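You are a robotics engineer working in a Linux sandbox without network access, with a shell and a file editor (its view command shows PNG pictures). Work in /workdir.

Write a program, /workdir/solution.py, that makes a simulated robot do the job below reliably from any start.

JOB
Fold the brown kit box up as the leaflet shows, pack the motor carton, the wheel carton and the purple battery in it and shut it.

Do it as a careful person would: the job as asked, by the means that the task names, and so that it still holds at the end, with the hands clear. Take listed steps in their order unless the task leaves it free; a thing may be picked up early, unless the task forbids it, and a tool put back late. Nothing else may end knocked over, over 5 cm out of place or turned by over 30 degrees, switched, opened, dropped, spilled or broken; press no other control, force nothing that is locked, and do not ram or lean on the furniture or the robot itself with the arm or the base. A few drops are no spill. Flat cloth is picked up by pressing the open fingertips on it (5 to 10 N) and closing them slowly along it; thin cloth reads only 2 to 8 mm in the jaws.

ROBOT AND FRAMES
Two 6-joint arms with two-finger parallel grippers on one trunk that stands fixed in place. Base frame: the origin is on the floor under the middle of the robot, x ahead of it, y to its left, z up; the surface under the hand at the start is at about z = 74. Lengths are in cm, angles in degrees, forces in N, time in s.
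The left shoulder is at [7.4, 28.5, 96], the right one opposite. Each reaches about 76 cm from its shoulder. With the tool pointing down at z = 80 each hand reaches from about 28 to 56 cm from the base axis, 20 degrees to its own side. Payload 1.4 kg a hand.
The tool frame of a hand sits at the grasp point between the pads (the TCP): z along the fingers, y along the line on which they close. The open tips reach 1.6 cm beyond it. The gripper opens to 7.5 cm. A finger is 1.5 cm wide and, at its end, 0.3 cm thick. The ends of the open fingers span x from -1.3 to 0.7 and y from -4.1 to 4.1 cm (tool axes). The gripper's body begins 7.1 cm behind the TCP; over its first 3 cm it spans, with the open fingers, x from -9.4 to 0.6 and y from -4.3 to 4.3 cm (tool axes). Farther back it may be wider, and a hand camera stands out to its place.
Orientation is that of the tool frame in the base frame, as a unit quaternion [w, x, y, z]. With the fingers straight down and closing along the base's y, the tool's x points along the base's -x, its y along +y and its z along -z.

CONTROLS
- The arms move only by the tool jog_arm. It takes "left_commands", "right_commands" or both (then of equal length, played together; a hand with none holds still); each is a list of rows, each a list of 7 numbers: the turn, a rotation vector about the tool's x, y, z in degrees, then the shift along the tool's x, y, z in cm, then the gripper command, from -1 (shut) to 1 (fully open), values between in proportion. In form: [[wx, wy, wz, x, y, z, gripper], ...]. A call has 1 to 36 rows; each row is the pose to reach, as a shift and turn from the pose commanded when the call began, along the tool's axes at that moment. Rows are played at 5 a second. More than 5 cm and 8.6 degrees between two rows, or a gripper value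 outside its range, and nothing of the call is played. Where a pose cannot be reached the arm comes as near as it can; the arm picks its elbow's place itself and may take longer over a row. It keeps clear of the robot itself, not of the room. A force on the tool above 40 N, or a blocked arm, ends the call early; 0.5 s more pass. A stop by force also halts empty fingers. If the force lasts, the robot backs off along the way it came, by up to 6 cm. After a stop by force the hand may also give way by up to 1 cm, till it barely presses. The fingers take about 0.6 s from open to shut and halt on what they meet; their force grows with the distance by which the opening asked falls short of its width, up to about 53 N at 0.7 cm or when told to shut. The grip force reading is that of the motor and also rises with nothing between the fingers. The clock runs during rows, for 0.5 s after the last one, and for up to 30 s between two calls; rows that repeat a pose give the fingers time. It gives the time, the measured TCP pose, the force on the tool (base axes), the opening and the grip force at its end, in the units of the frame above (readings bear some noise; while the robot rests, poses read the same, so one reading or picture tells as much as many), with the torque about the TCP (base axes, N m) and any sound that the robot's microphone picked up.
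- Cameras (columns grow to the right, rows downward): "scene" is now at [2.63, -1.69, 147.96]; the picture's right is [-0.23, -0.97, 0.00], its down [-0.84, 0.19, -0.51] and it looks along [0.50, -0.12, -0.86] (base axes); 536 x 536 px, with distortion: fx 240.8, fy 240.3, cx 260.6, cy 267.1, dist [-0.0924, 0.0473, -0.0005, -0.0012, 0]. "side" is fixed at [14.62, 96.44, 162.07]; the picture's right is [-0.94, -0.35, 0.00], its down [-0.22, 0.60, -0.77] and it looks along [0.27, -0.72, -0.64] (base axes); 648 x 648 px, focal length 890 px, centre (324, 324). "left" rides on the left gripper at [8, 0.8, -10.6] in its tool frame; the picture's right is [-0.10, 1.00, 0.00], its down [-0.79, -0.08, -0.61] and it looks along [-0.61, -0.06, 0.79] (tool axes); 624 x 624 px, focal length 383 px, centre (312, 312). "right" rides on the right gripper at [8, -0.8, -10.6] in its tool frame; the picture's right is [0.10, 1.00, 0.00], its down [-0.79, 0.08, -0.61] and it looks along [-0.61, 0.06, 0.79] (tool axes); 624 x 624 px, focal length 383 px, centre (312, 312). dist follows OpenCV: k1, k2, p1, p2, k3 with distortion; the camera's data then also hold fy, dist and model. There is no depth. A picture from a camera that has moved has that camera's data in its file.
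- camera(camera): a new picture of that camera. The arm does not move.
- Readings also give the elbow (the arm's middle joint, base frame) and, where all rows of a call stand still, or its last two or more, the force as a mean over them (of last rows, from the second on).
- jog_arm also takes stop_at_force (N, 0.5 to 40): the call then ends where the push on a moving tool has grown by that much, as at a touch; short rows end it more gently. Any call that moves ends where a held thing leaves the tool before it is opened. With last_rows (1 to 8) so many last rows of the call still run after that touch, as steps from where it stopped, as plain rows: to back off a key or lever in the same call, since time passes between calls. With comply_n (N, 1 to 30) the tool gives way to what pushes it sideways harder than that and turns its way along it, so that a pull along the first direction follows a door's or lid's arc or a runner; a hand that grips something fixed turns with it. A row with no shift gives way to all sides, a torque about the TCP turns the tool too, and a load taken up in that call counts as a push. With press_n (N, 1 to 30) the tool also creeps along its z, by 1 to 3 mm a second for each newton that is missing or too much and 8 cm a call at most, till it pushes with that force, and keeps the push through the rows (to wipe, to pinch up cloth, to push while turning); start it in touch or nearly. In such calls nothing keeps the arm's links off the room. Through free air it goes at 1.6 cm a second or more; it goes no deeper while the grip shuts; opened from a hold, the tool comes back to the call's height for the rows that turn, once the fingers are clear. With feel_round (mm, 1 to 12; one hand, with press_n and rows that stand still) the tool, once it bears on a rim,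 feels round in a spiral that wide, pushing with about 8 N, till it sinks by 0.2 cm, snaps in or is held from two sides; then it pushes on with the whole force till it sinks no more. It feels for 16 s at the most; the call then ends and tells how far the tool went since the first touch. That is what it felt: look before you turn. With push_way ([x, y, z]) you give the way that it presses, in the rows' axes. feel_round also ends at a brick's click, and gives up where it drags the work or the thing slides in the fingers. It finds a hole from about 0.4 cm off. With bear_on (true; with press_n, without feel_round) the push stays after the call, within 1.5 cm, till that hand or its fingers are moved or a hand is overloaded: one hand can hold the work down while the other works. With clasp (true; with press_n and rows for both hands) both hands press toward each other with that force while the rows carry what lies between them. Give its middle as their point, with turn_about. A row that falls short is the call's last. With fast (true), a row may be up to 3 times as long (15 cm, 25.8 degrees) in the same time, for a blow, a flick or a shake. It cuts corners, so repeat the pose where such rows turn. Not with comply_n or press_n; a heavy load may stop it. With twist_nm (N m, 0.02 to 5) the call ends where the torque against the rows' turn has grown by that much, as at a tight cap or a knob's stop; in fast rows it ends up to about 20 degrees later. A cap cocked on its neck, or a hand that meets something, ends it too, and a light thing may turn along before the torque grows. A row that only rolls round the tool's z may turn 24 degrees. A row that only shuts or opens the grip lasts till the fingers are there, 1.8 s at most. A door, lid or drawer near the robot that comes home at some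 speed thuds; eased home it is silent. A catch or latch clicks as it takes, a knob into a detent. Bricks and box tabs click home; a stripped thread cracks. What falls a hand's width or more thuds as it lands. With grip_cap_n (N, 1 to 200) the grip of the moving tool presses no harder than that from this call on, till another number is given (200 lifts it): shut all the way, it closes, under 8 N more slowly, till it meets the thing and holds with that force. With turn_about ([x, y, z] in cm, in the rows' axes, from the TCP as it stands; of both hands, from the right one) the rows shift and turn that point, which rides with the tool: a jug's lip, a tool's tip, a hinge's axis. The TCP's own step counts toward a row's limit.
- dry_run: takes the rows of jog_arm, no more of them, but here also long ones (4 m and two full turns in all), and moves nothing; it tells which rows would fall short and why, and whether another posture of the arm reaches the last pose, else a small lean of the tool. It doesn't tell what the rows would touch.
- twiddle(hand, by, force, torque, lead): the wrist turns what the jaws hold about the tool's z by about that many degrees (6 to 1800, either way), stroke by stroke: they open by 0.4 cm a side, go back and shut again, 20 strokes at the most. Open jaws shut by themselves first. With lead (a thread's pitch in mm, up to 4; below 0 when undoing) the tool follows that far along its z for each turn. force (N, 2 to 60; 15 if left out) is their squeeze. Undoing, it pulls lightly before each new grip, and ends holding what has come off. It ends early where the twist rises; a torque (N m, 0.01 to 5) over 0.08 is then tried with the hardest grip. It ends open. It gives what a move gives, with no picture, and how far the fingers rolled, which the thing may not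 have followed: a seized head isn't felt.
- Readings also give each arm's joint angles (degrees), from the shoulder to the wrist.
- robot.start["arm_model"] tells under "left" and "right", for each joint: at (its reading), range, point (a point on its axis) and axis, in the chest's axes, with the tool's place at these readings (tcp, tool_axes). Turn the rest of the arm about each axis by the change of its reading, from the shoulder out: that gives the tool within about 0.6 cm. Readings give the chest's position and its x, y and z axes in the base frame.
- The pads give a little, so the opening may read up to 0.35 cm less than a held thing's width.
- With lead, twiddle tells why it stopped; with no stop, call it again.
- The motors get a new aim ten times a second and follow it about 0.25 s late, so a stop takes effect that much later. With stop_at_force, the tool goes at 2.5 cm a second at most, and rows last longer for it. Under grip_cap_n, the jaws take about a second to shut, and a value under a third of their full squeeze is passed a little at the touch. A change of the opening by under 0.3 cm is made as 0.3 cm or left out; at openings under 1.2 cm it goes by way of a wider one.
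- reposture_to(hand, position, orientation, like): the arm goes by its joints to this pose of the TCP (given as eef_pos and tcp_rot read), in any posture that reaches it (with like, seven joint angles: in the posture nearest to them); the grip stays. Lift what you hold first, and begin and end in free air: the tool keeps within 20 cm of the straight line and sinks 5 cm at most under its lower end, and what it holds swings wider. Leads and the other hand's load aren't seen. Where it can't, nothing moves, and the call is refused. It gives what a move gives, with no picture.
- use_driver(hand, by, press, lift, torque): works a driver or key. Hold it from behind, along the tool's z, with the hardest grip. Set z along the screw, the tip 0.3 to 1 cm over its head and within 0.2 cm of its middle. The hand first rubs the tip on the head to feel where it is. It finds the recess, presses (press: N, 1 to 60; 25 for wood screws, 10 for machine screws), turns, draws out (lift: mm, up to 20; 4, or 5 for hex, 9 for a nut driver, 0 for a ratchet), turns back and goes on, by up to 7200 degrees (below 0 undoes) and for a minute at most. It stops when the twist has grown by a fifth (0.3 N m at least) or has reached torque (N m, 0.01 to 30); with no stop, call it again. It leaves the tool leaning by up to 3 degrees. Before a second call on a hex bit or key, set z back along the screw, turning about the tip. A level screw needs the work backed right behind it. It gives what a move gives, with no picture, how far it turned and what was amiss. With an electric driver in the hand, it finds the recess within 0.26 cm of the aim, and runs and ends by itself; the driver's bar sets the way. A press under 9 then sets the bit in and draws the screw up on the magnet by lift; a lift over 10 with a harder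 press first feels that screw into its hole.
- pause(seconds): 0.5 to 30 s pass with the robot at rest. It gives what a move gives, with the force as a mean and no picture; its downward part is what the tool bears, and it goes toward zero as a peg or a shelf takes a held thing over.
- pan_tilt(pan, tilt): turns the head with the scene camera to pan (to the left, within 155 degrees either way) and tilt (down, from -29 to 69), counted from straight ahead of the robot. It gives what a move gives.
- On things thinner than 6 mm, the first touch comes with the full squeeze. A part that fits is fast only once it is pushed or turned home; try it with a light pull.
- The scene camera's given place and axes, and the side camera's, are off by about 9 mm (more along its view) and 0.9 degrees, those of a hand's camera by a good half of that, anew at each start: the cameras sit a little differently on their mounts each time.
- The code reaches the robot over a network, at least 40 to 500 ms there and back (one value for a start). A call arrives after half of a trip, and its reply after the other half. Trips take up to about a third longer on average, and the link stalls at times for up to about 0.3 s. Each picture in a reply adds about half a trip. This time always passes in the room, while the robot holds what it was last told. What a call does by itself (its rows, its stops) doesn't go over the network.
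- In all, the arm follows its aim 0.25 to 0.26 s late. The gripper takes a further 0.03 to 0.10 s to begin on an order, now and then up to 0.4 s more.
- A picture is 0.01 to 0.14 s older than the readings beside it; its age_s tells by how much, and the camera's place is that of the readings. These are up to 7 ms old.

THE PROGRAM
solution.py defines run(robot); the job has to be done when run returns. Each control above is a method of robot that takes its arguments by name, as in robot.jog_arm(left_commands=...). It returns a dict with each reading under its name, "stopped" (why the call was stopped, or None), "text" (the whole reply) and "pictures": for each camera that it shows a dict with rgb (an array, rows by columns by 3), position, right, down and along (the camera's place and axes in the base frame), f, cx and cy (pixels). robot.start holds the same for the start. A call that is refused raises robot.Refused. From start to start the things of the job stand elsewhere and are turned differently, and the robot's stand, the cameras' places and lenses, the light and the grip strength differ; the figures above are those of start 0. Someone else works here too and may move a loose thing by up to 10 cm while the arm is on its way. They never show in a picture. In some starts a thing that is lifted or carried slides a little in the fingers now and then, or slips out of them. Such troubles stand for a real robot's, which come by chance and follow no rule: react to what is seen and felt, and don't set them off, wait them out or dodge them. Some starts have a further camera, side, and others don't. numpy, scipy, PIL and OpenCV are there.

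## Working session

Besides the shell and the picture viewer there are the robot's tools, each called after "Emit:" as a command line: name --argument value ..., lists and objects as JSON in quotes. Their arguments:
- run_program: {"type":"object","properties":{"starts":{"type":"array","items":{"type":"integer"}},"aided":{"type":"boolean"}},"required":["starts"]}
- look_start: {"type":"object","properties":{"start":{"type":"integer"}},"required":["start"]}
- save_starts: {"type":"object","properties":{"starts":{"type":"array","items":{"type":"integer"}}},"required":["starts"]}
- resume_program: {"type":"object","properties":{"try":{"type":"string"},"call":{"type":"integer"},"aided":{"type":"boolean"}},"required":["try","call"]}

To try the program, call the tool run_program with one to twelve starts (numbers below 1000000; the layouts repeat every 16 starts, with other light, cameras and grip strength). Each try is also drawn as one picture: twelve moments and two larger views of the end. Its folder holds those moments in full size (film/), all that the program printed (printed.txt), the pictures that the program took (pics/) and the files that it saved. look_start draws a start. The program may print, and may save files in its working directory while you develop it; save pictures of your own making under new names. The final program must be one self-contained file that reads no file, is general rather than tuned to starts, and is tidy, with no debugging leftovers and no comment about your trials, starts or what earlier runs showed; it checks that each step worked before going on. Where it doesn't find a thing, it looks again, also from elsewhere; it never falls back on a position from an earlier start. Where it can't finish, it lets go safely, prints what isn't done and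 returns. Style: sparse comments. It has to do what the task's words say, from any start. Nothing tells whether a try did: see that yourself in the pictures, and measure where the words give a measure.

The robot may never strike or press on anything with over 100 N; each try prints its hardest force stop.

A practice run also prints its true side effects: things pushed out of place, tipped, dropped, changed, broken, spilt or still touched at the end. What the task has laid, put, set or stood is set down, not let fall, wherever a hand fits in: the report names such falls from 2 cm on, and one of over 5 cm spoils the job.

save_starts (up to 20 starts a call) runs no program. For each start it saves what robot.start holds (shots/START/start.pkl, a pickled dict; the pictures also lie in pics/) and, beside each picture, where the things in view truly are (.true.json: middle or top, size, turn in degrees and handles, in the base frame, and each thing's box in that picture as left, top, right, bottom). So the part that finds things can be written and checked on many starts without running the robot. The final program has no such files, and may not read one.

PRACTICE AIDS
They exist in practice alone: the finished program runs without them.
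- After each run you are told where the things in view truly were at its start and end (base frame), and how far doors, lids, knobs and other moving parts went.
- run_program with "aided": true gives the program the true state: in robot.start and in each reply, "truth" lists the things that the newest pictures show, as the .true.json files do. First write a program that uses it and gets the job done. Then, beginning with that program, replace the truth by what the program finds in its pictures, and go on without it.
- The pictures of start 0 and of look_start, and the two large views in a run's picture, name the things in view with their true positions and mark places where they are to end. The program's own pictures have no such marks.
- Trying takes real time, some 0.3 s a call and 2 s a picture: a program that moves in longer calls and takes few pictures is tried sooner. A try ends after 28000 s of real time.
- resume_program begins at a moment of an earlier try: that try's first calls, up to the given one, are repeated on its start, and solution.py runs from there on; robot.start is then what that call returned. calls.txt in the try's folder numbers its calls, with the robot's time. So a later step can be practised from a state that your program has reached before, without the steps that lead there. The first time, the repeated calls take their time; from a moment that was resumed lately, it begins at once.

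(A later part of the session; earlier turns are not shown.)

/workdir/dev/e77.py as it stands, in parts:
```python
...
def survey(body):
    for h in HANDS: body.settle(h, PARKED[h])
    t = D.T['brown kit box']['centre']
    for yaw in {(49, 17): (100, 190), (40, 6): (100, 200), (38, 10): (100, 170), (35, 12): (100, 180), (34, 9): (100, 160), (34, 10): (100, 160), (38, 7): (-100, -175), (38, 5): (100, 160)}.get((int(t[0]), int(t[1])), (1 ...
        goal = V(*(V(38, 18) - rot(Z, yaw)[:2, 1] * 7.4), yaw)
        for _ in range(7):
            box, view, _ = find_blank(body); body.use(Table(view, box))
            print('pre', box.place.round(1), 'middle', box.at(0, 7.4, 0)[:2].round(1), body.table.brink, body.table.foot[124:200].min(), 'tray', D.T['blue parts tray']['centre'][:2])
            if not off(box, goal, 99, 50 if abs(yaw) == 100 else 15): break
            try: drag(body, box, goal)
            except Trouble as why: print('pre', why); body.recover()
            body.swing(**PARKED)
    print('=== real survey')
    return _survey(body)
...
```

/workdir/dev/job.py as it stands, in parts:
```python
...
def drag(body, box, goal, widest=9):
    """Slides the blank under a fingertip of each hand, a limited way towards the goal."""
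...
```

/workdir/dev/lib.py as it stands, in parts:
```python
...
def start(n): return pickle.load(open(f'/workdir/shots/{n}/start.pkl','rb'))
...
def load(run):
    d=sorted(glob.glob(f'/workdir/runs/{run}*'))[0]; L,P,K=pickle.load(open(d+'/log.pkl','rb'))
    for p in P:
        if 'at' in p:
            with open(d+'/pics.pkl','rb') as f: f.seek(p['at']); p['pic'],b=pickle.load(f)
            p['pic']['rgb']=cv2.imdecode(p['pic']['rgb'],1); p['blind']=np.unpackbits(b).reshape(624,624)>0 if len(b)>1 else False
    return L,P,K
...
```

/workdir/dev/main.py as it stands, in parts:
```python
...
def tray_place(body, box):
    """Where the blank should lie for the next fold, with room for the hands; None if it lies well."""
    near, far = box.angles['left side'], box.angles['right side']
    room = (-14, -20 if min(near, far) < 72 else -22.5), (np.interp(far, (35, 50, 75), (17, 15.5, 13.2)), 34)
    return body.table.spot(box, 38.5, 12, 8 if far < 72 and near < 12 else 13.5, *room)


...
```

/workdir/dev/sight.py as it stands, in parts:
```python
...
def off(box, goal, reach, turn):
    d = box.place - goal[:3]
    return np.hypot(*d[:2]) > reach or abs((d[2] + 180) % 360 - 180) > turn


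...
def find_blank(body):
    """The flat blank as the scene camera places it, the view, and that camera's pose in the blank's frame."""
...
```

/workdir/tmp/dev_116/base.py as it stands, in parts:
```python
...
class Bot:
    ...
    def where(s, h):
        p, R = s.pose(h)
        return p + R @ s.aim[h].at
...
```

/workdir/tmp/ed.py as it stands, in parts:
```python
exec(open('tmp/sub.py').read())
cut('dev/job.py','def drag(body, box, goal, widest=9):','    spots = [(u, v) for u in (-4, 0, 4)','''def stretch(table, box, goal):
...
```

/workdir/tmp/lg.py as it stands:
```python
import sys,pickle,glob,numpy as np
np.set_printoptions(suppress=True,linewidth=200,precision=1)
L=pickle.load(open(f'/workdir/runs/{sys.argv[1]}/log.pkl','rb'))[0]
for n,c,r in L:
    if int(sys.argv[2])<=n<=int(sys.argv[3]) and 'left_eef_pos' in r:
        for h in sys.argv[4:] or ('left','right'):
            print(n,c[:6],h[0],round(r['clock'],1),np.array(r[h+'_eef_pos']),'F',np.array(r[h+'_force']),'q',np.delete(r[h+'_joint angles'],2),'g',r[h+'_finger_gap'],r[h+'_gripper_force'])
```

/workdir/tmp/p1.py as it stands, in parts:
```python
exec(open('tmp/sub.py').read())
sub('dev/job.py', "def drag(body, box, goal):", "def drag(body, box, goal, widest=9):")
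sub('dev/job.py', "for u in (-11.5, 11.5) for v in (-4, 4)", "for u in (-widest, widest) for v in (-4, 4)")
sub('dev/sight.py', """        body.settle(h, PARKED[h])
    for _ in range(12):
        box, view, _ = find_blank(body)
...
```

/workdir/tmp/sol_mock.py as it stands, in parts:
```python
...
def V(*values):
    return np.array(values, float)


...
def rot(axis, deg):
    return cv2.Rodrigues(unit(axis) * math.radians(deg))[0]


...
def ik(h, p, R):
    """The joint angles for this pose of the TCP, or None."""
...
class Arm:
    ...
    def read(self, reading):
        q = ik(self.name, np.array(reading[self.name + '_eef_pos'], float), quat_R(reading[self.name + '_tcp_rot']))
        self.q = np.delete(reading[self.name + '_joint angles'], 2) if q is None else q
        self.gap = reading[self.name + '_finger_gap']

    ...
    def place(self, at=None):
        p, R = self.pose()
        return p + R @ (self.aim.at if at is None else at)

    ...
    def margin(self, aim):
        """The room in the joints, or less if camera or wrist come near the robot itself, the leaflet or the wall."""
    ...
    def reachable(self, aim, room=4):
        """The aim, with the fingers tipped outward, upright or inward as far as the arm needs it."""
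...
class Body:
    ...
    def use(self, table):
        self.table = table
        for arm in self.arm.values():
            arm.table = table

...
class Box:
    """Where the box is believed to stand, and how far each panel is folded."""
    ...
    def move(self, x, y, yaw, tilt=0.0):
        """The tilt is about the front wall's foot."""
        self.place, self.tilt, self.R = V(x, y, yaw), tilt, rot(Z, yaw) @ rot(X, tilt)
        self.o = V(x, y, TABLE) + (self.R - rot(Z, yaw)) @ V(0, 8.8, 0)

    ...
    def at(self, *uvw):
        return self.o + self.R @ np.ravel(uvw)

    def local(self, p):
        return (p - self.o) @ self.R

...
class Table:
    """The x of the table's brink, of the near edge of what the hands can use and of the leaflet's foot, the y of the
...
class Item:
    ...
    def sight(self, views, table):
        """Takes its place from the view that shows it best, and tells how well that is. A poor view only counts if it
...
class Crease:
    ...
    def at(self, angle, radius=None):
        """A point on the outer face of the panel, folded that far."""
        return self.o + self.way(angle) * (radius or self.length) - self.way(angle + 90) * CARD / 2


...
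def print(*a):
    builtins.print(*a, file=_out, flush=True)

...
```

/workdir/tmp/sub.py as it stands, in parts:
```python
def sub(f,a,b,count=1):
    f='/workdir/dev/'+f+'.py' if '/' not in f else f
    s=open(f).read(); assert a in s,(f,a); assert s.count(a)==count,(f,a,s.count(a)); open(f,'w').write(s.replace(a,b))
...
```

```bash
cd /workdir && sed -n '/^class Table/,$p' dev/sight.py; sed -n '/^def stretch/,/^def start_far_side/p' dev/job.py | head -90
```

```text
class Table:
    """The x of the table's brink, of the near edge of what the hands can use and of the leaflet's foot, the y of the
    table's right end, and the places that other things cover."""
    ys = np.arange(-62, 66, 0.5)

    def __init__(self, view, box):
        P = plane(np.arange(12, 80, 0.5), self.ys, TABLE)
        red, blue = (view.sample(view.rgb[..., k].astype(np.float32), view.project(P)) + 8 for k in (0, 2))
        warm = 1 - blue / red
        usual = lambda a: np.median(a[(abs(P[..., 0] - box.o[0]) < 8) & (warm > 0.25)])
        wood = (warm > 0.7 * usual(warm)) & (red > 0.4 * usual(red))
        uncovered = (abs(box.local(P)[..., :2] - (0, 7.4)) > (15.5, 28)).any(-1) & (P[..., 1] > -42)
        rise = np.maximum(cv2.filter2D(red - blue, -1, V(-1, -1, 0, 1, 1)[None]), 0) * uncovered
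        lines = itertools.product(np.arange(12, 56, 0.5), np.arange(-0.16, 0.161, 0.01))
        column, _ = max(lines, key=lambda l: rise[np.arange(len(self.ys)),
                                                  np.round(l[0] + l[1] * (self.ys - 12)).astype(int)].sum())
        self.brink = P[0, 0, 0] + column / 2
        self.edge = max(self.brink, STAND[0] + 6)
        bare = ((warm > 0.85 * usual(warm)) & wood & (P[..., 0] > self.edge)).sum(1) > 12
        self.end = self.ys[self.ys < -38][~bare[self.ys < -38]].max(initial=-62)
        beside = (P[..., 0] > self.edge
                  + 1) & (abs(P[..., 1] - 5) < 41) & (abs(box.local(P)[..., :2] - (0, 7.4)) > (12, 25)).any(-1)
        solid = lambda mask: cv2.morphologyEx((mask & beside).astype(np.uint8), cv2.MORPH_OPEN, np.ones((3, 3))) > 0
        white = solid((warm < 0.7 * usual(warm)) & (blue > 1.3 * usual(blue)) & (P[..., 0] > 44))
        self.things = P[solid(warm < 0.1) | white][:, :2]
        labels = cv2.connectedComponents(white.astype(np.uint8))[1]
        leaflet = labels == np.bincount(labels[white], minlength=2)[1:].argmax() + 1
        self.foot = cv2.erode(np.where(leaflet, P[..., 0], 200).min(1), np.ones((17, 1))).ravel()

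    def clearance(self, points):
        """How far the points keep from a wall at the table's end and from the leaflet, which leans back and is 27 cm
        high."""
        x, y, z = (points - TABLE * Z).T
        return np.minimum(np.maximum((np.interp(y, self.ys, self.foot) - x) * 0.88 + z * 0.47, z - 27),
                          y - self.end + 3)

    def gap(self, place, low, high):
        """How far the things keep from a rectangle in the frame of a box at that place; below zero if they reach into
        it."""
        q = (self.things - place[:2]) @ rot(Z, place[2])[:2, :2]
        return np.maximum(low - q, q - high).max(1).min(initial=9)

    def spot(self, box, x, y, near, low, high):
        """The place closest to (x, y) that lies `near` behind the edge and has the rectangle free; None if the box
        stands about as well."""
        def cost(p, spare=0.0):
            short = np.maximum(V(self.edge + near - p[0], -self.gap(p, low, high)) + spare, 0)
            away = V(p[0] - x, p[1] - y, (p[2] + 180) % 360 - 180) / (3, 3.5, 5)
            return away @ away + short @ (short + 1.5)
        best = min((V(a, b, 0) for a in np.arange(32, 46.1, 0.5) for b in np.arange(4, 19.1, 0.5)),
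                   key=lambda p: cost(p, 0.6))
        return best if cost(box.place) > cost(best) + 1.5 + 1.5 * box.shoves ** 2 else None


def survey(body):
    """Finds the blank and draws it to where it will be folded; there it serves to calibrate the arms and the
    cameras."""
    for h in HANDS:
        body.settle(h, PARKED[h])
    box, misses = None, 0
    for _ in range(16):
        expected = box
        box, view, _ = find_blank(body)
        misses += expected is not None and off(box, expected.place, 6, 18)
        body.use(Table(view, box))
        before, goal = box.place, tray_place(body, box)
        print('scene', before, goal)  #DEV
        try:
            if goal is not None and off(box, goal, 3, 9):
                drag(body, box, goal, max(9 - 1.5 * misses, 6))
            else:
                calibrate(body, box)
                again, view, (p, R) = find_blank(body)
                if not off(again, before, 0.8, 1.5):
                    body.head = view.p, view.R = box.at(p), box.R @ R
                    body.use(Table(view, box))
                    return box
        except Trouble as why:
            print(f'survey: {why}')
            body.recover()
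        body.swing(**PARKED)
    raise Trouble('the flat box could not be brought into reach and measured')
def stretch(table, box, goal):
    """The blank's next stages on its way to the goal. A large turn is made where there is most room for it."""
    middle = lambda place: V(*Box(*place).at(0, 7.4, 0)[:2], place[2])
    here, way = middle(box.place), middle(goal) - middle(box.place)
    way[2] = (way[2] + 180) % 360 - 180
    large = abs(way[2]) > 45
    if large:
        posts, home = np.vstack([table.things, MAST]), middle(goal)[:2]
        room = lambda p: np.linalg.norm(posts - p, axis=1).min(initial=29) - 0.1 * np.linalg.norm(p - home)
        way[:2] = max((V(x, y) for x in np.arange(table.brink + 6, 45) for y in range(14, 26)), key=room) - here[:2]
    way[:2] *= min(1, 12 / max(np.linalg.norm(way[:2]), 1))
    gap = lambda b: min(table.gap(b.place, (-13, -14), (13, 28)), table.gap(b.place, (-8.6, -19), (8.6, 33.5)))
    for most in 36, 22, 10:
        way[2] = np.clip(way[2], -most, most)
        stages = [Box(*(m[:2] - rot(Z, m[2])[:2, 1] * 7.4), m[2])
                  for m in (here + way * t for t in np.linspace(0, SLIP, 5))]
        if not large or np.linalg.norm(way[:2]) < 2 or min(map(gap, stages)) > min(gap(box) - 0.5, 0):
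            break
    return stages


def drag(body, box, goal, widest=9):
    """Slides the blank under a fingertip of each hand, a limited way towards the goal."""
    table, stages = body.table, stretch(body.table, box, goal)
    spots = [(u, v) for u in (-4, 0, 4) for v in (-6, 0, 6, 12, 18, 24)]
    spots += [(u, v) for u in (-widest, widest) for v in (-4, 4, 19) if abs(box.place[2]) > 45]
    choices = {}
    for h in HANDS:
        arm, R = body.arm[h], tool(V(0.15, -0.3 * SIDE[h], -1), -X)
        tracks = [[Aim(b.at(*spot, CARD), R) for b in stages] for spot in spots]
        choices[h] = [(t, min(20, *map(arm.margin, t[::4]))) for t in tracks
                      if all(a.p[0] > table.edge + 2 and arm.free(arm.reachable(a, 7)) for a in t[::2])]
    merit = lambda left, right: min(24, *(a.p[1] - b.p[1]
                                          for a, b in zip(left[0], right[0]))) + 0.2 * max(min(left[1], right[1]), -30)
    pair = max(itertools.product(*choices.values()), key=lambda p: merit(*p), default=None)
    if pair is None:
        raise Trouble('the blank is out of reach')
    paths = {}
    for h, (track, _) in zip(HANDS, pair):
        a, b = track[0], track[-1]
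        pull = 7 * (0.5 * (b.p - a.p) / max(np.linalg.norm(b.p - a.p), 1) - Z)
        paths[h] = [a.shifted(7 * Z), a, a.but(F=-7 * Z), *(t.but(F=pull) for t in track),
                    b.but(F=pull), b.but(F=-7 * Z), b, b.shifted(4 * Z)]
    body.swing(**{h: p[0] for h, p in paths.items()})
    body.go(**{h: p[1:-2] for h, p in paths.items()}, step=1)
    box.move(*(box.place + (stages[-1].place - box.place) / SLIP))
    state(body, box, 'dragged', *HANDS)  #DEV
    body.go(**{h: p[-2:] for h, p in paths.items()}, step=1)


def holder(box, hand, u, v, lean=40, turn=0, gap=4.0):
    """The aim that sets a hand on the card and presses it down lightly."""
    return box.aim((u, v, CARD), rot(Z, turn) @ leaning(hand, lean), gap, -9 * Z, V(0.6, 0, 1.6))


def push(body, hand, aims, hold, press=18, **options):
    """One hand goes through the aims while the other holds the card down against it; both end with a light load."""
    held = [hold.but(F=-press * Z - a.F * (0.6, 0.6, 0)) for a in aims[:-1]]
    body.go(**{hand: aims, OTHER[hand]: held + [hold]}, **options)


def land(body, hand, aims, hold):
    """Brings one hand down through the aims and sets the other on the card."""
    body.swing(**{hand: aims[0].eased(5 * Z), OTHER[hand]: hold.eased(5 * Z)})
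    body.go(**{hand: aims, OTHER[hand]: [hold.eased(), hold]}, step=1.2)


def leave(body, rise=6):
    body.go(**{h: [a.aim.eased(), a.aim.eased(rise * Z)] for h, a in body.arm.items()}, step=1.5)


def start_far_side(body, box, along=2.9):
```

```bash
cd /workdir && ls runs/171_start1039/pics | grep png | head -30 | tr '\n' ' '; ls runs/171_start1039/film; grep -A14 "^scene" runs/170_start1023/out.txt | head -24 | cut -c1-200; grep -n "SLIP =" dev/*.py
```

```text
000_left.png 000_right.png 000_scene.png 000_side.png 003_scene.png 011_scene.png 019_scene.png 027_scene.png 035_scene.png 043_scene.png 051_scene.png 058_scene.png 064_scene.png 070_scene.png 076_scene.png 082_scene.png 088_scene.png 094_scene.png 100_scene.png 106_scene.png 00_0s.png
01_23s.png
02_40s.png
03_58s.png
04_75s.png
05_93s.png
06_122s.png
07_146s.png
08_182s.png
09_217s.png
10_252s.png
11_286s.png
scene [ 43.88   8.04 147.47] [38.5 12.   0. ]
[6 17s] dragged: | l 10.1,-5.8,0.3 e 0.4,-0.3,-0.0 F -1,0,-7 g 0.0/44 | r -6.7,19.1,0.9 e -0.6,-0.0,0.6 F 3,-1,-13 g 0.0/42
scene [ 46.23  15.34 115.06] [38.5 12.   0. ]
[11 35s] dragged: | l 10.0,4.1,0.2 e 0.3,0.8,-0.1 F -1,-1,-8 g 0.0/44 | r -8.3,3.7,1.1 e -0.1,-1.3,0.8 F 1,1,-10 g 0.0/44
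scene [46.25 17.59 90.99] [38.5 12.   0. ]
[16 54s] dragged: | l 8.3,5.1,0.1 e -0.5,2.0,-0.2 F 0,-2,-5 g 0.0/40 | r -8.7,2.8,1.2 e 0.3,-2.0,0.9 F 2,3,-11 g 0.0/44
scene [45.84 15.13 72.53] [38.5 12.   0. ]
[21 72s] dragged: | l 8.4,18.6,0.0 e -1.8,0.5,-0.3 F 3,1,0 g 0.0/45 | r -9.4,-4.1,1.0 e 0.5,-1.0,0.7 F 1,2,-11 g 0.0/44
scene [44.11 11.98 43.34] [38.5 12.   0. ]
[26 90s] dragged: | l 3.8,17.6,0.1 e -1.2,-0.1,-0.2 F 1,1,-5 g 0.0/44 | r -3.7,-6.1,1.1 e 1.5,-0.7,0.8 F -1,3,-12 g 0.0/42
scene [42.29 11.06 18.42] [38.5 12.   0. ]
[31 108s] dragged: | l 0.2,24.1,0.1 e -0.4,-0.1,-0.2 F 0,0,-6 g 0.0/45 | r 1.0,-5.9,1.2 e 1.9,-0.1,0.9 F -2,2,-11 g 0.0/44
scene [40.69 11.52  6.43] [38.5 12.   0. ]
left 166 1.27 [ 0.7  0.2 -0.   3.3 -1.5  0. ] [-0.02 -0.12 -0.12 -0.07  0.04  0.02] [39.34 11.54  6.62]
left 141 1.13 [ 0.2 -0.4  0.7  3.4 -1.3 -0.3] [ 0.31 -0.07  0.24 -0.14  0.2   0.02] [38.86 11.63  6.6 ]
left 133 1.31 [ 0.4 -0.5  1.2  3.2 -1.4 -0.2] [ 0.3  -0.02  0.03 -0.27  0.4   0.01] [38.6  11.7   6.62]
left 136 1.42 [ 0.1  0.2  0.9  3.  -1.6 -0.6] [ 0.35 -0.   -0.22 -0.32  0.25  0.02] [38.65 11.98  6.54]
left 178 1.27 [ 0.   0.5  0.7  3.  -1.6 -0.8] [ 0.39 -0.03 -0.26 -0.29  0.18  0.03] [38.72 12.03  6.52]
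left 221 1.31 [-0.   0.1  0.9  3.1 -1.7 -0.6] [ 0.26  0.03 -0.13 -0.35  0.25  0.22] [38.72 12.04  6.51]
right 126 1.36 [ 0.4 -0.5  1.7  3.5  0.6  1.1] [ 0.04 -0.05 -0.08  0.05 -0.03  0.03] [38.77 12.13  6.67]
right 240 1.63 [ 0.5 -0.4  1.   4.   1.1  0.7] [-0.02  0.1   0.13  0.1   0.37 -0.01] [38.89 12.33  7.07]
right 141 1.56 [ 0.5 -0.4  0.8  4.2  1.2  0.5] [-0.01  0.15  0.13  0.05  0.44 -0.02] [38.93 12.4   7.17]
right 177 1.61 [ 0.6 -0.4  1.   3.9  1.3  0.5] [-0.01  0.07  0.12  0.01  0.39 -0.01] [38.92 12.37  7.14]
right 165 1.61 [ 0.6 -0.5  1.1  3.8  1.3  0.6] [ 0.02  0.08  0.11  0.03  0.34 -0.01] [38.92 12.38  7.12]
dev/job.py:4:SLIP = 1.15  # the fingertips travel that much farther than the card they drag
```

View /workdir/runs/171_start1039/film.png

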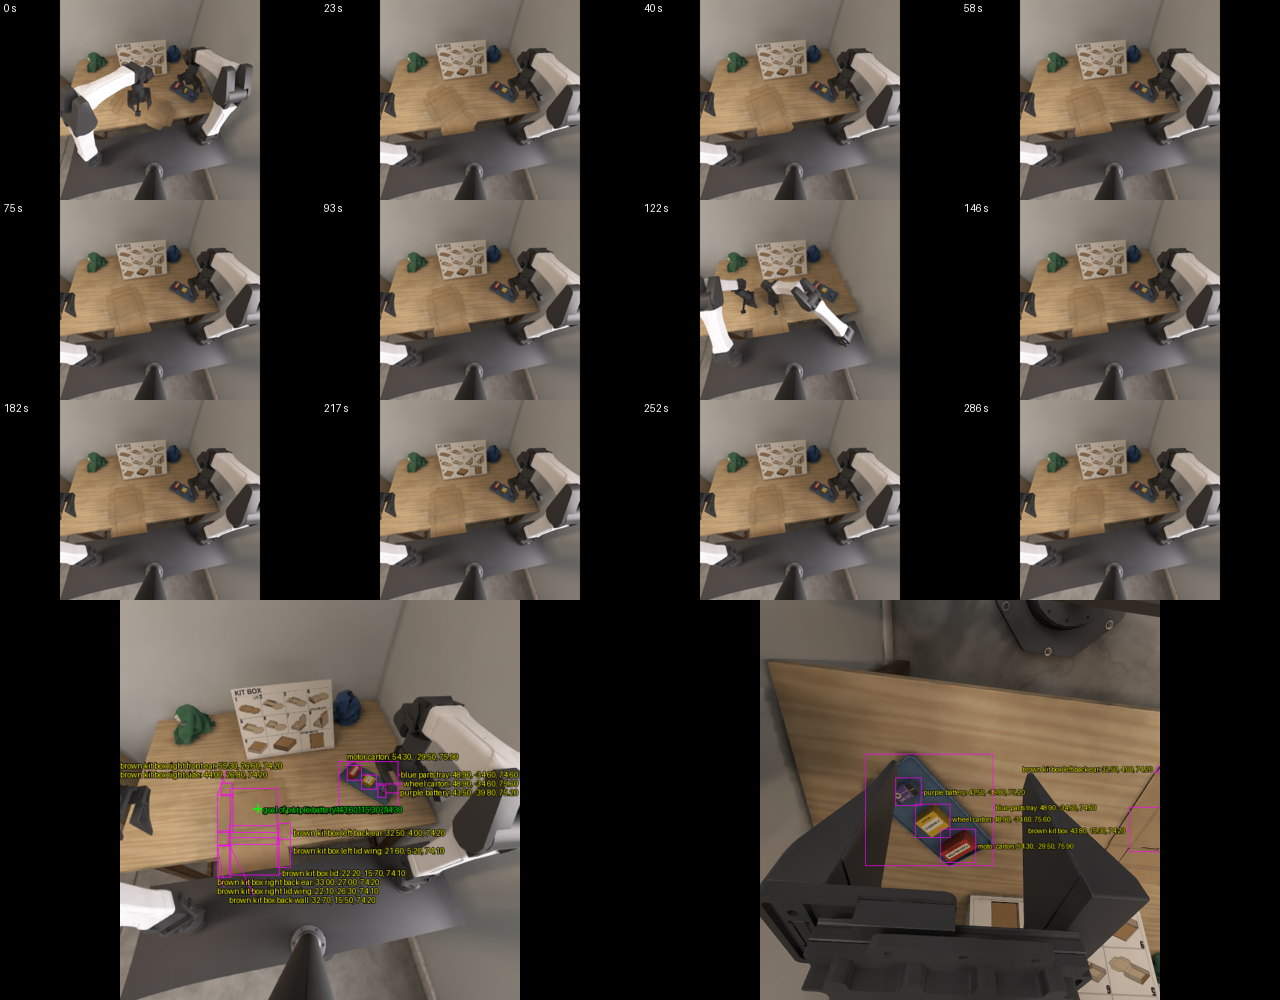

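```bash
cd /workdir && python3 tmp/lg.py 171_start1039 4 22 | grep jog | cut -c1-75; echo; python3 tmp/lg.py 170_start1023 9 17 | grep jog | cut -c1-75; grep -n "def state" -A12 dev/debug.py | cut -c1-220; sed -n '/^def tow/,/^def /p;/^def move_box/,/^def /p' dev/job.py; grep -c "" /dev/null; grep -h "^scene" -A2 runs/15[68]_*/out.txt runs/145_*/out.txt runs/17[01]_*/out.txt | grep -c dragged
```

```text
4 jog_ar l 7.2 [38.3 19.8 82.6] F [0.1 1.3 2.9] q [  8.9  23.4 114.1  32.  
4 jog_ar r 7.2 [ 41.4 -10.1  82.4] F [-5.2 -2.3 -0.2] q [22.  33.5 98.7 34.
5 jog_ar l 12.0 [40.6 24.1 75.6] F [-5.4 -3.6  8.4] q [  1.9  37.1 111.3  2
5 jog_ar r 12.0 [37.7 -6.2 76.1] F [ 6.4 -1.8  8.2] q [ 29.1  38.2 108.2  1
6 jog_ar l 16.5 [46.2 31.1 75.6] F [0.5 0.1 7.6] q [-7.9 47.  92.3 34.6 73.
6 jog_ar r 16.5 [29.9  5.4 76.2] F [-1.1 -4.1 11.7] q [ 49.8  40.4 103.9  1
7 jog_ar l 18.5 [46.1 30.9 79.5] F [ 0.2 -0.9 -3. ] q [-7.9 42.5 90.2 41.7 
7 jog_ar r 18.5 [29.9  6.  79.7] F [-0.6 -1.  -3.1] q [ 50.2  35.9 102.4  2
8 jog_ar l 22.6 [26.9 42.  99.8] F [3.2 1.2 1.3] q [-25.2   1.4  99.   79.3
8 jog_ar r 22.6 [ 26.9 -32.   99.7] F [5.  0.7 1.7] q [ -4.5  -4.  104.6  7
10 jog_ar l 28.1 [36.5 25.6 82.7] F [0.6 1.5 2.4] q [ -0.9  19.5 119.3  33.
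10 jog_ar r 28.1 [44.4  8.7 82.9] F [-7.9 -6.5  0. ] q [39.9 62.4 45.8 54.9
11 jog_ar l 33.9 [43.  27.9 75.5] F [-2.7 -1.1  7.5] q [ -4.1  41.8 102.7  
11 jog_ar r 33.9 [40.3  9.  76.3] F [4.4 1.7 8.7] q [43.6 57.  71.7 32.7 85
12 jog_ar l 36.0 [43.5 27.8 79.4] F [ 0.  -0.3 -3. ] q [ -4.1  37.2 100.1  
12 jog_ar r 36.0 [39.6  9.3 79.4] F [-0.3 -1.  -1.9] q [44.4 54.4 69.1 39. 
13 jog_ar l 40.2 [ 27.4  42.2 100. ] F [4.2 0.8 2.4] q [-25.3   1.7  98.1  
13 jog_ar r 40.2 [ 26.9 -31.9  99.6] F [3.5 1.1 3.6] q [ -4.1  -4.  104.8  
15 jog_ar l 45.7 [37.8 25.  82.8] F [ 0.4 -0.1  2.6] q [  0.1  21.6 115.9  
15 jog_ar r 45.7 [42.5 10.  82.9] F [-4.  -4.5 -0.5] q [42.3 59.6 51.2 51.6
16 jog_ar l 51.0 [42.4 25.3 75.5] F [-5.1  1.1 10.3] q [ -0.3  42.4 102.1  
16 jog_ar r 51.0 [39.8 10.3 76.3] F [5.6 1.  8. ] q [45.1 57.8 70.2 32.7 85
17 jog_ar l 53.1 [43.7 25.2 79.1] F [-0.4  0.9 -3.3] q [ -0.3  37.7 100.1  
17 jog_ar r 53.1 [38.8 10.3 79. ] F [-0.1 -0.3 -3.5] q [45.9 55.1 68.5 38.8
18 jog_ar l 57.6 [27.2 42.1 99.8] F [3.6 0.3 1.4] q [-25.3   2.3  98.1  79.
18 jog_ar r 57.6 [ 26.9 -32.   99.6] F [4.8 0.4 1.5] q [ -4.5  -4.  104.8  
20 jog_ar l 63.3 [38.5 23.9 82.8] F [0.8 0.7 2.3] q [  2.   22.9 114.2  33.
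20 jog_ar r 63.3 [41.5 11.5 82.9] F [-8.5 -7.  -0.5] q [44.3 60.6 49.3 52.5
21 jog_ar l 68.7 [41.8 23.7 75.5] F [-6.2  2.6 10.8] q [  2.   41.8 103.4  
21 jog_ar r 68.7 [40.2 11.7 76.4] F [4.1 1.8 8. ] q [45.9 60.4 65.1 34.7 86
22 jog_ar l 70.8 [43.2 23.5 79.1] F [-1.2  0.6 -2.8] q [  2.   37.  101.4  
22 jog_ar r 70.8 [38.7 11.5 78.9] F [ 0.  -0.6 -2.5] q [46.8 58.  63.2 41.9

10 jog_ar l 28.7 [38.7 22.2 82.8] F [0.4 0.8 2. ] q [  4.7  23.2 113.9  32.
10 jog_ar r 28.7 [45.9  5.1 82.8] F [-6.7 -5.  -0.7] q [35.7 59.2 52.  52.6
11 jog_ar l 35.2 [43.2 28.6 75.6] F [-3.8 -0.9  7.4] q [ -4.7  42.1 101.8  
11 jog_ar r 35.2 [39.8  9.5 76.2] F [5.7 1.2 8.8] q [44.5 57.2 71.3 33.1 85
12 jog_ar l 37.5 [43.7 28.4 79.4] F [-1.8 -0.7 -3. ] q [-4.8 37.5 99.4 36.5
12 jog_ar r 37.5 [39.   9.8 78.9] F [ 0.1 -0.1 -2.8] q [45.3 55.  68.8 39. 
13 jog_ar l 41.9 [ 27.4  42.3 100.3] F [3.4 1.2 2.3] q [-25.5   2.   97.2  
13 jog_ar r 41.9 [ 27.  -31.9  99.6] F [3.8 0.5 2.5] q [ -4.3  -3.8 104.5  
15 jog_ar l 47.9 [41.9 27.1 82.9] F [-0.5  1.   2.8] q [ -3.   28.9 104.5  
15 jog_ar r 47.9 [41.9  8.3 83. ] F [-5.6 -4.5  0.5] q [41.3 54.9 59.7 48.4
16 jog_ar l 53.5 [44.9 25.  75.5] F [-2.3  2.   8.9] q [ 0.7 46.2 94.4 34.3
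16 jog_ar r 53.5 [36.5  8.7 76.3] F [3.5 0.4 9.5] q [47.1 50.9 83.3 27.3 87
17 jog_ar l 55.7 [45.7 24.6 78.8] F [ 0.2  1.4 -3.5] q [ 1.1 42.1 92.9 37.9
17 jog_ar r 55.7 [35.4  9.6 79.2] F [ 0.1  0.1 -2.4] q [48.3 48.2 81.2 32.5
73:def state(body, box, tag='', *hands):
74-    t = D.T.get('brown kit box')
75-    msg = f"[{D.calls} {D.clock:.0f}s] {tag}:"
76-    if t:
77-        d = box.local(V(*t['centre']) + (*D.gauge[:2], 0))
78-        msg += f" box {d[0]:.1f} {d[1]:.1f} {d[2]:.1f} y{(t['yaw'] + D.gauge[2] - box.place[2] + 180) % 360 - 180:.0f} t{t['tilt']:.0f} | " + ' '.join(f"{SHORT[n]} {D.T[n]['now']:.0f}" for n in NAMES if n in D.fresh a
79-    f = lambda v: ','.join(f'{x:.1f}' for x in v)
80-    for h in hands:
81-        a = body.arm[h]
82-        msg += f" | {h[0]} {f(box.local(a.place()))} e {f((a.place() - a.aim.p) @ box.R)} F {','.join(f'{x:.0f}' for x in a.force() @ box.R)} g {a.gap:.1f}/{D.last[h + '_gripper_force']:.0f}"
83-    print(msg)
84-    D.cps[D.calls] = snapshot(body, box)
85-
def tow(body, box, goal):
    """Moves the box by its far wall."""
    where = dict(v=2.5, lean=15)
    take_wall(body, box, 'right', 88, **where)
    beyond = goal + np.clip(goal - box.place, -0.4, 0.4)
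    body.go(left=[wall_grip(b, 'right', 88, **where) for b in box.way_to(beyond)], hold=2)
    box.move(*goal)
    let_go(body, 'left')


def let_go(body, hand, gap=3.0):
def move_box(body, box, goal):
    with holding(body, box, goal):
        pass


def lid_place(body, box):
0
97
```

```bash
cd /workdir && python3 - <<'E'
exec(open('tmp/sub.py').read())
sub('dev/sight.py','''    box, misses = None, 0
    for _ in range(16):
        expected = box
        box, view, _ = find_blank(body)
        misses += expected is not None and off(box, expected.place, 6, 18)
''','''    for _ in range(16):
        box, view, _ = find_blank(body)
''')
sub('dev/sight.py','drag(body, box, goal, max(9 - 1.5 * misses, 6))','drag(body, box, goal)')
sub('dev/job.py','''def drag(body, box, goal, widest=9):
    """Slides the blank under a fingertip of each hand, a limited way towards the goal."""
''','''def drag(body, box, goal):
    """Slides the blank under a fingertip of each hand, a limited way towards the goal. It only turns with them if
    they stand far apart."""
''')
sub('dev/job.py','''    spots += [(u, v) for u in (-widest, widest) for v in (-4, 4, 19) if abs(box.place[2]) > 45]
''','''    if max(abs((b.place[2] + 180) % 360 - 180) for b in stages) > 32:
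        spots += [(u, v) for u in (-9, 9) for v in (-9, -4.5, 0, 4.5, 9, 14, 19, 23)] + [(-4, -13), (4, -13)]
''')
s=open('dev/job.py').read()
a=s.index("    merit = lambda left, right: min(24"); b=s.index("    pair = max(itertools.product(*choices")
s=s[:a]+'''
    def merit(left, right):
        apart = np.array([a.p - b.p for a, b in zip(left[0], right[0])])
        room = max(min(left[1], right[1]), -30)
        return np.interp(apart[:, 1].min(), (-40, 13, 24), (-110, 0, 4)) + min(np.linalg.norm(apart[0]), 26) + 0.2 * room
'''+s[b:]
open('dev/job.py','w').write(s)
E
cat dev/e74.py dev/e77.py; cat > tmp/k7.py <<'E'
exec(open('/workdir/dev/lib.py').read())
cp=pickle.load(open('/workdir/runs/170_start1023/cps.pkl','rb')); S=pickle.loads(cp[sorted(cp)[1]]); print(S.keys())
E
python3 tmp/k7.py; sed -n 1,67p dev/mock.py | head -70
```

```text
P.update(aided=1, stop=('start far',))
def exp(body, box):
    proceed(body, box, D.items)
P.update(aided=1, stop=('start far',))
_survey = survey
def survey(body):
    for h in HANDS: body.settle(h, PARKED[h])
    t = D.T['brown kit box']['centre']
    for yaw in {(49, 17): (100, 190), (40, 6): (100, 200), (38, 10): (100, 170), (35, 12): (100, 180), (34, 9): (100, 160), (34, 10): (100, 160), (38, 7): (-100, -175), (38, 5): (100, 160)}.get((int(t[0]), int(t[1])), (100, 170)):
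        goal = V(*(V(38, 18) - rot(Z, yaw)[:2, 1] * 7.4), yaw)
        for _ in range(7):
            box, view, _ = find_blank(body); body.use(Table(view, box))
            print('pre', box.place.round(1), 'middle', box.at(0, 7.4, 0)[:2].round(1), body.table.brink, body.table.foot[124:200].min(), 'tray', D.T['blue parts tray']['centre'][:2])
            if not off(box, goal, 99, 50 if abs(yaw) == 100 else 15): break
            try: drag(body, box, goal)
            except Trouble as why: print('pre', why); body.recover()
            body.swing(**PARKED)
    print('=== real survey')
    return _survey(body)
def exp(body, box):
    proceed(body, box, D.items)
import sys, json, glob, os, runpy, pickle
sys.path.insert(0,'/workdir/dev')
from kin import *
import coll
class Mock:
    body=None
    class Refused(Exception): pass
    def __init__(s, n):
        s.start=pickle.load(open(f'/workdir/shots/{n}/start.pkl','rb'))
        T={}
        for f in glob.glob(f'/workdir/shots/{n}/pics/*.true.json'):
            for t in json.load(open(f))['things']: T[t['name']]=t
        if len(sys.argv)>4: T['brown kit box']['centre'][:2]=map(float,sys.argv[2:4]); T['brown kit box']['yaw']=float(sys.argv[4])
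        s.start['truth']=list(T.values()); s.trace=[]; s.near={}
        t=T['blue parts tray']; g=np.array([(a,b,0) for a in np.arange(-5.75,6,.5) for b in np.arange(-12,12.1,.5)])@rot(Z,t['yaw']).T+t['centre']
        far=[67,66,61,60.5,54,70,66,59.5,49,51,58,58.5,62,52,70,68][n%16]
        far=float(os.environ.get('FAR',far))
        s.table=dict(edge=float(os.environ.get('EDGE',0)) or [26,27,26.5,22,22,31,30,22,22,22,22,22.3,22,22,29.5,24.5][n%16],end=[-50,-41,-43,-50,-41,-48,-44,-53,-48,-39,-54,-45,-50,-50,-44,-50][n%16],foot=np.where(abs(np.arange(-62,66,.5)-13)<22,far,999.),things=np.vstack([g[:,:2],[(far,y) for y in range(-8,36)]]))
        s.items=[T[k]['centre'] for k in ('motor carton','wheel carton','purple battery')]
        s.cur=dict(s.start,text='clock: 0'); s.P={h:(np.array(s.start[h+'_eef_pos']),quat_R(s.start[h+'_tcp_rot'])) for h in HANDS}
    def resume(s, body, T):
        s.cur['truth']=[t for t in T.values() if 'name' in t]
        for h,a in body.arm.items(): s.P[h]=fk(h,a.sent); s.put(h,*fk(h,a.q))
    def put(s,h,p,R): s.cur[h+'_eef_pos']=list(p); s.cur[h+'_tcp_rot']=R_quat(R)
    def reposture_to(s,hand,position,orientation):
        s.P[hand]=np.array(position),quat_R(orientation); s.put(hand,*s.P[hand]); return dict(s.cur)
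    def jog_arm(s, left_commands=None, right_commands=None, **kw):
        if 'part' not in sys._getframe(3).f_locals: return dict(s.cur)
        part=sys._getframe(3).f_locals['part']; hands=sys._getframe(3).f_locals['hands']; body=sys._getframe(3).f_locals['self']
        f=sys._getframe(3); 
        while f.f_code.co_name in ('play','go','swing','<lambda>','push','land','leave'): f=f.f_back
        for row in part:
            Q={h:(row[hands.index(h)][0],row[hands.index(h)][2]) if h in hands else (body.arm[h].sent,body.arm[h].aim) for h in HANDS}
            A={h:ik(h,Q[h][1].tcp,Q[h][1].R) for h in HANDS}; g={h:Q[h][1].gap for h in HANDS}
            v=[coll.apart(A['left'],A['right'],*g.values()),coll.apart(Q['left'][0],Q['right'][0],*g.values()),min(min(coll.plate(h,A[h],g[h]),coll.plate(h,Q[h][0],g[h])) for h in HANDS),min(coll.floor(h,A[h],g[h]) for h in HANDS),min(body.arm[h].room(Q[h][1]) for h in HANDS),0,coll.items(A['right'],g['right'],s.items) if f.f_code.co_name not in ('pack','approach') else 9]
            k=f"""{f.f_globals['D'].step}/{f.f_code.co_name}:{f.f_lineno}:{f.f_locals.get("side",f.f_locals.get("name",""))}"""; s.near[k]=np.minimum(s.near.get(k,99),v)
        off=np.max([abs(r[0]-body.arm[h].joints(r[2])) for row in part for h,r in zip(hands,row)],0); s.near[k][5]=min(s.near[k][5],-max(np.linalg.norm(rotvec(fk(h,r[0])[1].T@fk(h,body.arm[h].joints(r[2]))[1])) for h,r in zip(hands,part[-1])))
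        if os.environ.get('OFF') and off.max()>9: print(sys._getframe(1).f_globals['D'].calls+1,k,off.round(0),np.max([np.linalg.norm(fk(h,r[0])[0]-fk(h,body.arm[h].joints(r[2]))[0]) for row in part for h,r in zip(hands,row)]).round(1))
        for row in part: s.trace.append({h:(dict(vars(row[hands.index(h)][2])) if h in hands else dict(vars(body.arm[h].aim))) for h in HANDS})
        for h,rows in (('left',left_commands),('right',right_commands)):
            if rows is None: continue
            assert 1<=len(rows)<=36
            p0,R0=s.P[h]; pp,Rp=p0,R0
            for row in rows:
                R=R0@turned(row[:3]); p=p0+R0@row[3:6]
                k=3 if kw.get('fast') else 1
                assert np.linalg.norm(p-pp)<=5*k and np.linalg.norm(rotvec(R.T@Rp))<=8.6*k, ('row too long',np.linalg.norm(p-pp),np.linalg.norm(rotvec(R.T@Rp)))
                pp,Rp=p,R
            s.P[h]=(p,R); s.put(h,*fk(h,body.arm[h].joints(part[-1][hands.index(h)][2]))); s.cur[h+'_finger_gap']=(rows[-1][6]+1)*3.75 or (f.f_locals['width'] if f.f_code.co_name=='pack' else 0.9 if h=='right' and (f.f_code.co_name=='holding' or s.cur[h+'_finger_gap']==0.9) else 0.2)
        if f.f_code.co_name in ('shut_lid','press_lid') and 'left' in hands and part[-1][hands.index('left')][2].F[2]<-9: s.put('left',*fk('left',body.arm['left'].joints(part[-1][hands.index('left')][2].shifted(-1.5*Z))))
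        s.cur['clock']+=len(part)*0.2+0.7
        if f.f_code.co_name=='seat_tabs': body.clicks=2
        return dict(s.cur)
    def camera(s,camera):
        pic=dict(s.start['pictures'][camera]); pic['rgb']=pic['rgb'][:16,:16]
        if camera in HANDS: pic['position']=s.cur[camera+'_eef_pos']+quat_R(s.cur[camera+'_tcp_rot'])@V(7.96,.78*SIDE[camera],-10.67)
        return dict(text='',pictures={camera:pic},truth=s.cur['truth'])
    def dry_run(s,**k): return dict(text='every row is in reach', stopped=None)
    def pause(s,seconds): return s.cur
    def pan_tilt(s,**k): return s.cur
if __name__=='__main__':
    os.makedirs(d:=f'/workdir/tmp/mock{sys.argv[1]}',exist_ok=True); os.chdir(d)
    m=Mock(int(sys.argv[1])); runpy.run_path(os.environ.get('SOL','/workdir/solution.py'))['run'](m); pickle.dump(m.trace,open('trace.pkl','wb'))
    bad=[l for l in open('out.txt') if 'FAILED' in l or 'cannot' in l or 'missed' in l or 'no room' in l or 'out of' in l][:3]
    print(bad or 'mock ok', round(m.cur['clock']))
    for k,v in m.near.items():
        if (v<(2,1.5,1,0.5,4,-18,0.5)).any(): print('  near',k,'arms/sent/plate/table/joint/endlag/items',v.round(1))Traceback (most recent call last):
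  File "/workdir/tmp/k7.py", line 2, in <module>
    cp=pickle.load(open('/workdir/runs/170_start1023/cps.pkl','rb')); S=pickle.loads(cp[sorted(cp)[1]]); print(S.keys())
                                                                        ~~~~~~~~~~~~^^^^^^^^^^^^^^^^^^^
_pickle.UnpicklingError: invalid load key, 'x'.
```

```bash
cd /workdir && cat > tmp/k7.py <<'E'
exec(open('/workdir/dev/lib.py').read()); exec(open('/workdir/dev/main.py').read())
import coll
class R_: start=start(15)
state=lambda *a:None
for brink,far in ((30,72),(24,66),(19,58)):
  body=Body(R_); T=Table.__new__(Table); T.brink=brink; T.edge=max(brink,22); T.end=-50; T.foot=np.where(abs(Table.ys-13)<22,far,999.); T.things=np.array([(far,y) for y in range(-8,36)]+[(48,-25)],float); body.use(T)
  for y0 in (148,-170,-100):
    box=Box(*(V(38,12)-rot(Z,y0)[:2,1]*7.4),y0); line=[]
    for i in range(9):
        goal=tray_place(body,box)
        if goal is None or not off(box,goal,3,9): break
        rec=[]; body.swing=lambda **k:None; body.go=lambda step,**k: rec.append(k); b0=Box(*box.place)
        drag(body,box,goal); box.move(*(b0.place+0.8*(box.place-b0.place))); L,R=rec[0]['left'],rec[0]['right']
        q=lambda h,a:(lambda a:ik(h,a.tcp,a.R))(body.arm[h].reachable(a))
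        gap=min(coll.apart(q('left',a),q('right',b),0,0) for a,b in zip(L,R)); m=min(body.arm[h].margin(a) for h,p in (('left',L),('right',R)) for a in p)
        f=lambda a:'%d,%d'%tuple(b0.local(a.p)[:2].round())
        line.append(f"{b0.place[2]:.0f}@{b0.at(0,7.4,0)[0]:.0f}:{f(L[0])}/{f(R[0])} L{np.linalg.norm(L[0].p-R[0].p):.0f} g{gap:.0f} m{m:.0f}")
    print(brink,' | '.join(line))
E
time python3 tmp/k7.py
```

```text
30 148@38:9,-9/-9,14 L29 g23 m27 | 119@38:9,-9/-9,9 L25 g14 m9 | 90@38:9,9/-9,4 L19 g14 m27 | 62@39:9,14/-9,-4 L26 g22 m24 | 33@39:9,23/-4,-6 L32 g27 m21
30 -170@38:-9,-5/4,18 L26 g23 m11 | -141@39:-9,0/9,14 L23 g19 m18 | -112@39:-9,14/9,5 L20 g12 m18 | -84@39:-9,23/9,0 L29 g20 m18 | -55@39:-4,24/9,-4 L31 g26 m25 | -26@39:-4,24/4,-6 L31 g28 m20
30 -100@38:-9,23/9,4 L26 g15 m19 | -71@39:-9,23/9,0 L29 g24 m26 | -42@39:-4,18/9,-9 L30 g26 m25 | -14@39:-4,24/0,-6 L30 g28 m23
24 148@38:9,-9/-9,14 L29 g23 m18 | 119@37:9,-9/-9,9 L25 g14 m19 | 90@37:9,9/-9,0 L20 g17 m19 | 62@37:9,14/-9,-9 L29 g26 m22 | 33@37:9,19/0,-6 L27 g22 m26
24 -170@38:-9,-5/4,18 L26 g23 m18 | -141@37:-9,0/9,19 L26 g20 m9 | -112@37:-9,19/9,9 L21 g12 m25 | -84@37:-9,23/9,5 L26 g19 m25 | -55@37:-4,24/9,0 L27 g23 m19 | -26@37:0,24/4,-6 L30 g27 m25
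24 -100@38:-9,23/9,4 L26 g15 m19 | -71@38:-9,23/9,0 L29 g24 m19 | -42@37:-4,18/9,-9 L30 g26 m17 | -14@38:-4,24/0,-6 L30 g27 m21
19 148@38:9,-9/-9,9 L25 g20 m-0 | 119@30:9,-9/-9,0 L20 g15 m17 | 90@29:9,5/-9,-9 L22 g17 m12 | 62@29:9,9/-4,-13 L26 g21 m11 | 33@29:9,14/-4,-13 L30 g25 m16
19 -170@38:-9,4/9,23 L26 g20 m9 | -141@31:-9,9/9,23 L23 g19 m12 | -112@30:-9,23/9,14 L20 g12 m15 | -84@30:-9,23/9,9 L23 g18 m14 | -55@29:-4,24/9,0 L27 g22 m-0 | -26@29:-4,24/4,0 L25 g22 m3
19 -100@38:-9,23/9,4 L26 g15 m2 | -71@31:-9,23/9,4 L26 g21 m-0 | -42@30:-9,23/4,0 L26 g22 m-4 | -14@37:-4,24/0,-6 L30 g27 m20
real	0m14.615s
user	0m14.719s
sys	0m0.084s
```

```bash
cd /workdir && sed -n 1,45p dev/model.py | cut -c1-170; sed -n 1,12p dev/job.py
```

```text
# The kit box in its own frame: u across, v towards the lid, w up, from the middle of the floor's underside.
CARD = 0.3


def _panels():
    both = lambda half: half + [(-u, v) for u, v in half[::-1]]
    P = {
        'floor': (None, None, both([(9.15, -8.65), (9.15, 8.62)])),
        'front wall': ('floor', (0, -8.65, 0, -1), both([(9.22, -13.45), (9.22, -8.65)])),
        'wall top': ('front wall', (0, -13.45, 0, -1), both([(8.85, -14.15), (8.85, -13.45)])),
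        'inner wall': ('wall top', (0, -14.15, 0, -1),
                       both([(3.2, -18.6), (3.4, -19.0), (6.6, -19.0), (6.8, -18.6), (8.6, -18.6), (8.8, -14.15)])),
        'back wall': ('floor', (0, 8.62, 0, 1), both([(9.15, 8.62), (9.15, 13.5)])),
        'lid': ('back wall', (0, 13.5, 0, 1), both([(8.7, 13.5), (8.7, 29.75)])),
        'lid flap': ('lid', (0, 29.75, 0, 1), both([(8.2, 29.75), (7.0, 33.7)])),
    }
    for name, s in (('left', -1), ('right', 1)):
        m = lambda pts: [(s * u, v) for u, v in pts][::s]
        P[name + ' side'] = ('floor', (s * 9.15, 0, s, 0),
                             m([(9.15, -8.3), (13.95, -8.3), (13.95, 8.33), (9.15, 8.33)]))
        P[name + ' front ear'] = (name + ' side', (0, -8.3, 0, -1),
                                  m([(9.4, -14.2), (12.7, -14.2), (13.7, -12.3), (13.7, -8.3), (9.4, -8.3)]))
        P[name + ' back ear'] = (name + ' side', (0, 8.33, 0, 1),
                                 m([(9.4, 8.33), (13.7, 8.33), (13.7, 12.0), (12.7, 13.8), (9.4, 13.8)]))
        P[name + ' lid wing'] = ('lid', (s * 8.7, 0, s, 0),
                                 m([(8.7, 14.1), (9.8, 14.5), (11.4, 16.15), (12.65, 18.4), (12.65, 27.5), (8.7, 29)]))
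    return {n: (p, h, np.array(q, float)) for n, (p, h, q) in P.items()}


PANELS = _panels()
NAMES = list(PANELS)
SLOTS = [np.array([(s * 3.15, -8.25), (s * 3.15, -7.72), (s * 6.85, -7.72), (s * 6.85, -8.25)][::s]) for s in (-1, 1)]


def frames(angles):
    """For each panel the turn and shift that take it from the flat blank to its place. Angles may be arrays."""
    F = {'floor': (np.eye(3), np.zeros(3))}
    for n, (parent, hinge, _) in PANELS.items():
        if parent:
            R, t = F[parent]
            u, v, du, dv = hinge
            at, K = V(u, v, CARD / 2), np.array([[0, 0, -du], [0, 0, -dv], [du, dv, 0]])
            a = np.radians(angles.get(n, 0.0))[..., None, None]
            H = np.eye(3) + np.sin(a) * K + (1 - np.cos(a)) * (K @ K)


P = {}  #DEV
SLIP = 1.15  # the fingertips travel that much farther than the card they drag
LOCKED = {'front wall': 89.5, 'wall top': 84.2, 'inner wall': 95.5, 'left side': 91,
          'right side': 91, 'left front ear': 89.6, 'right front ear': 89.6}


class Crease:
    """A crease in the box's frame at a place along it, with the way out along the flat panel and the way it folds."""
    def __init__(self, box, name, along, length):
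        parent, hinge, _ = PANELS[name]
```

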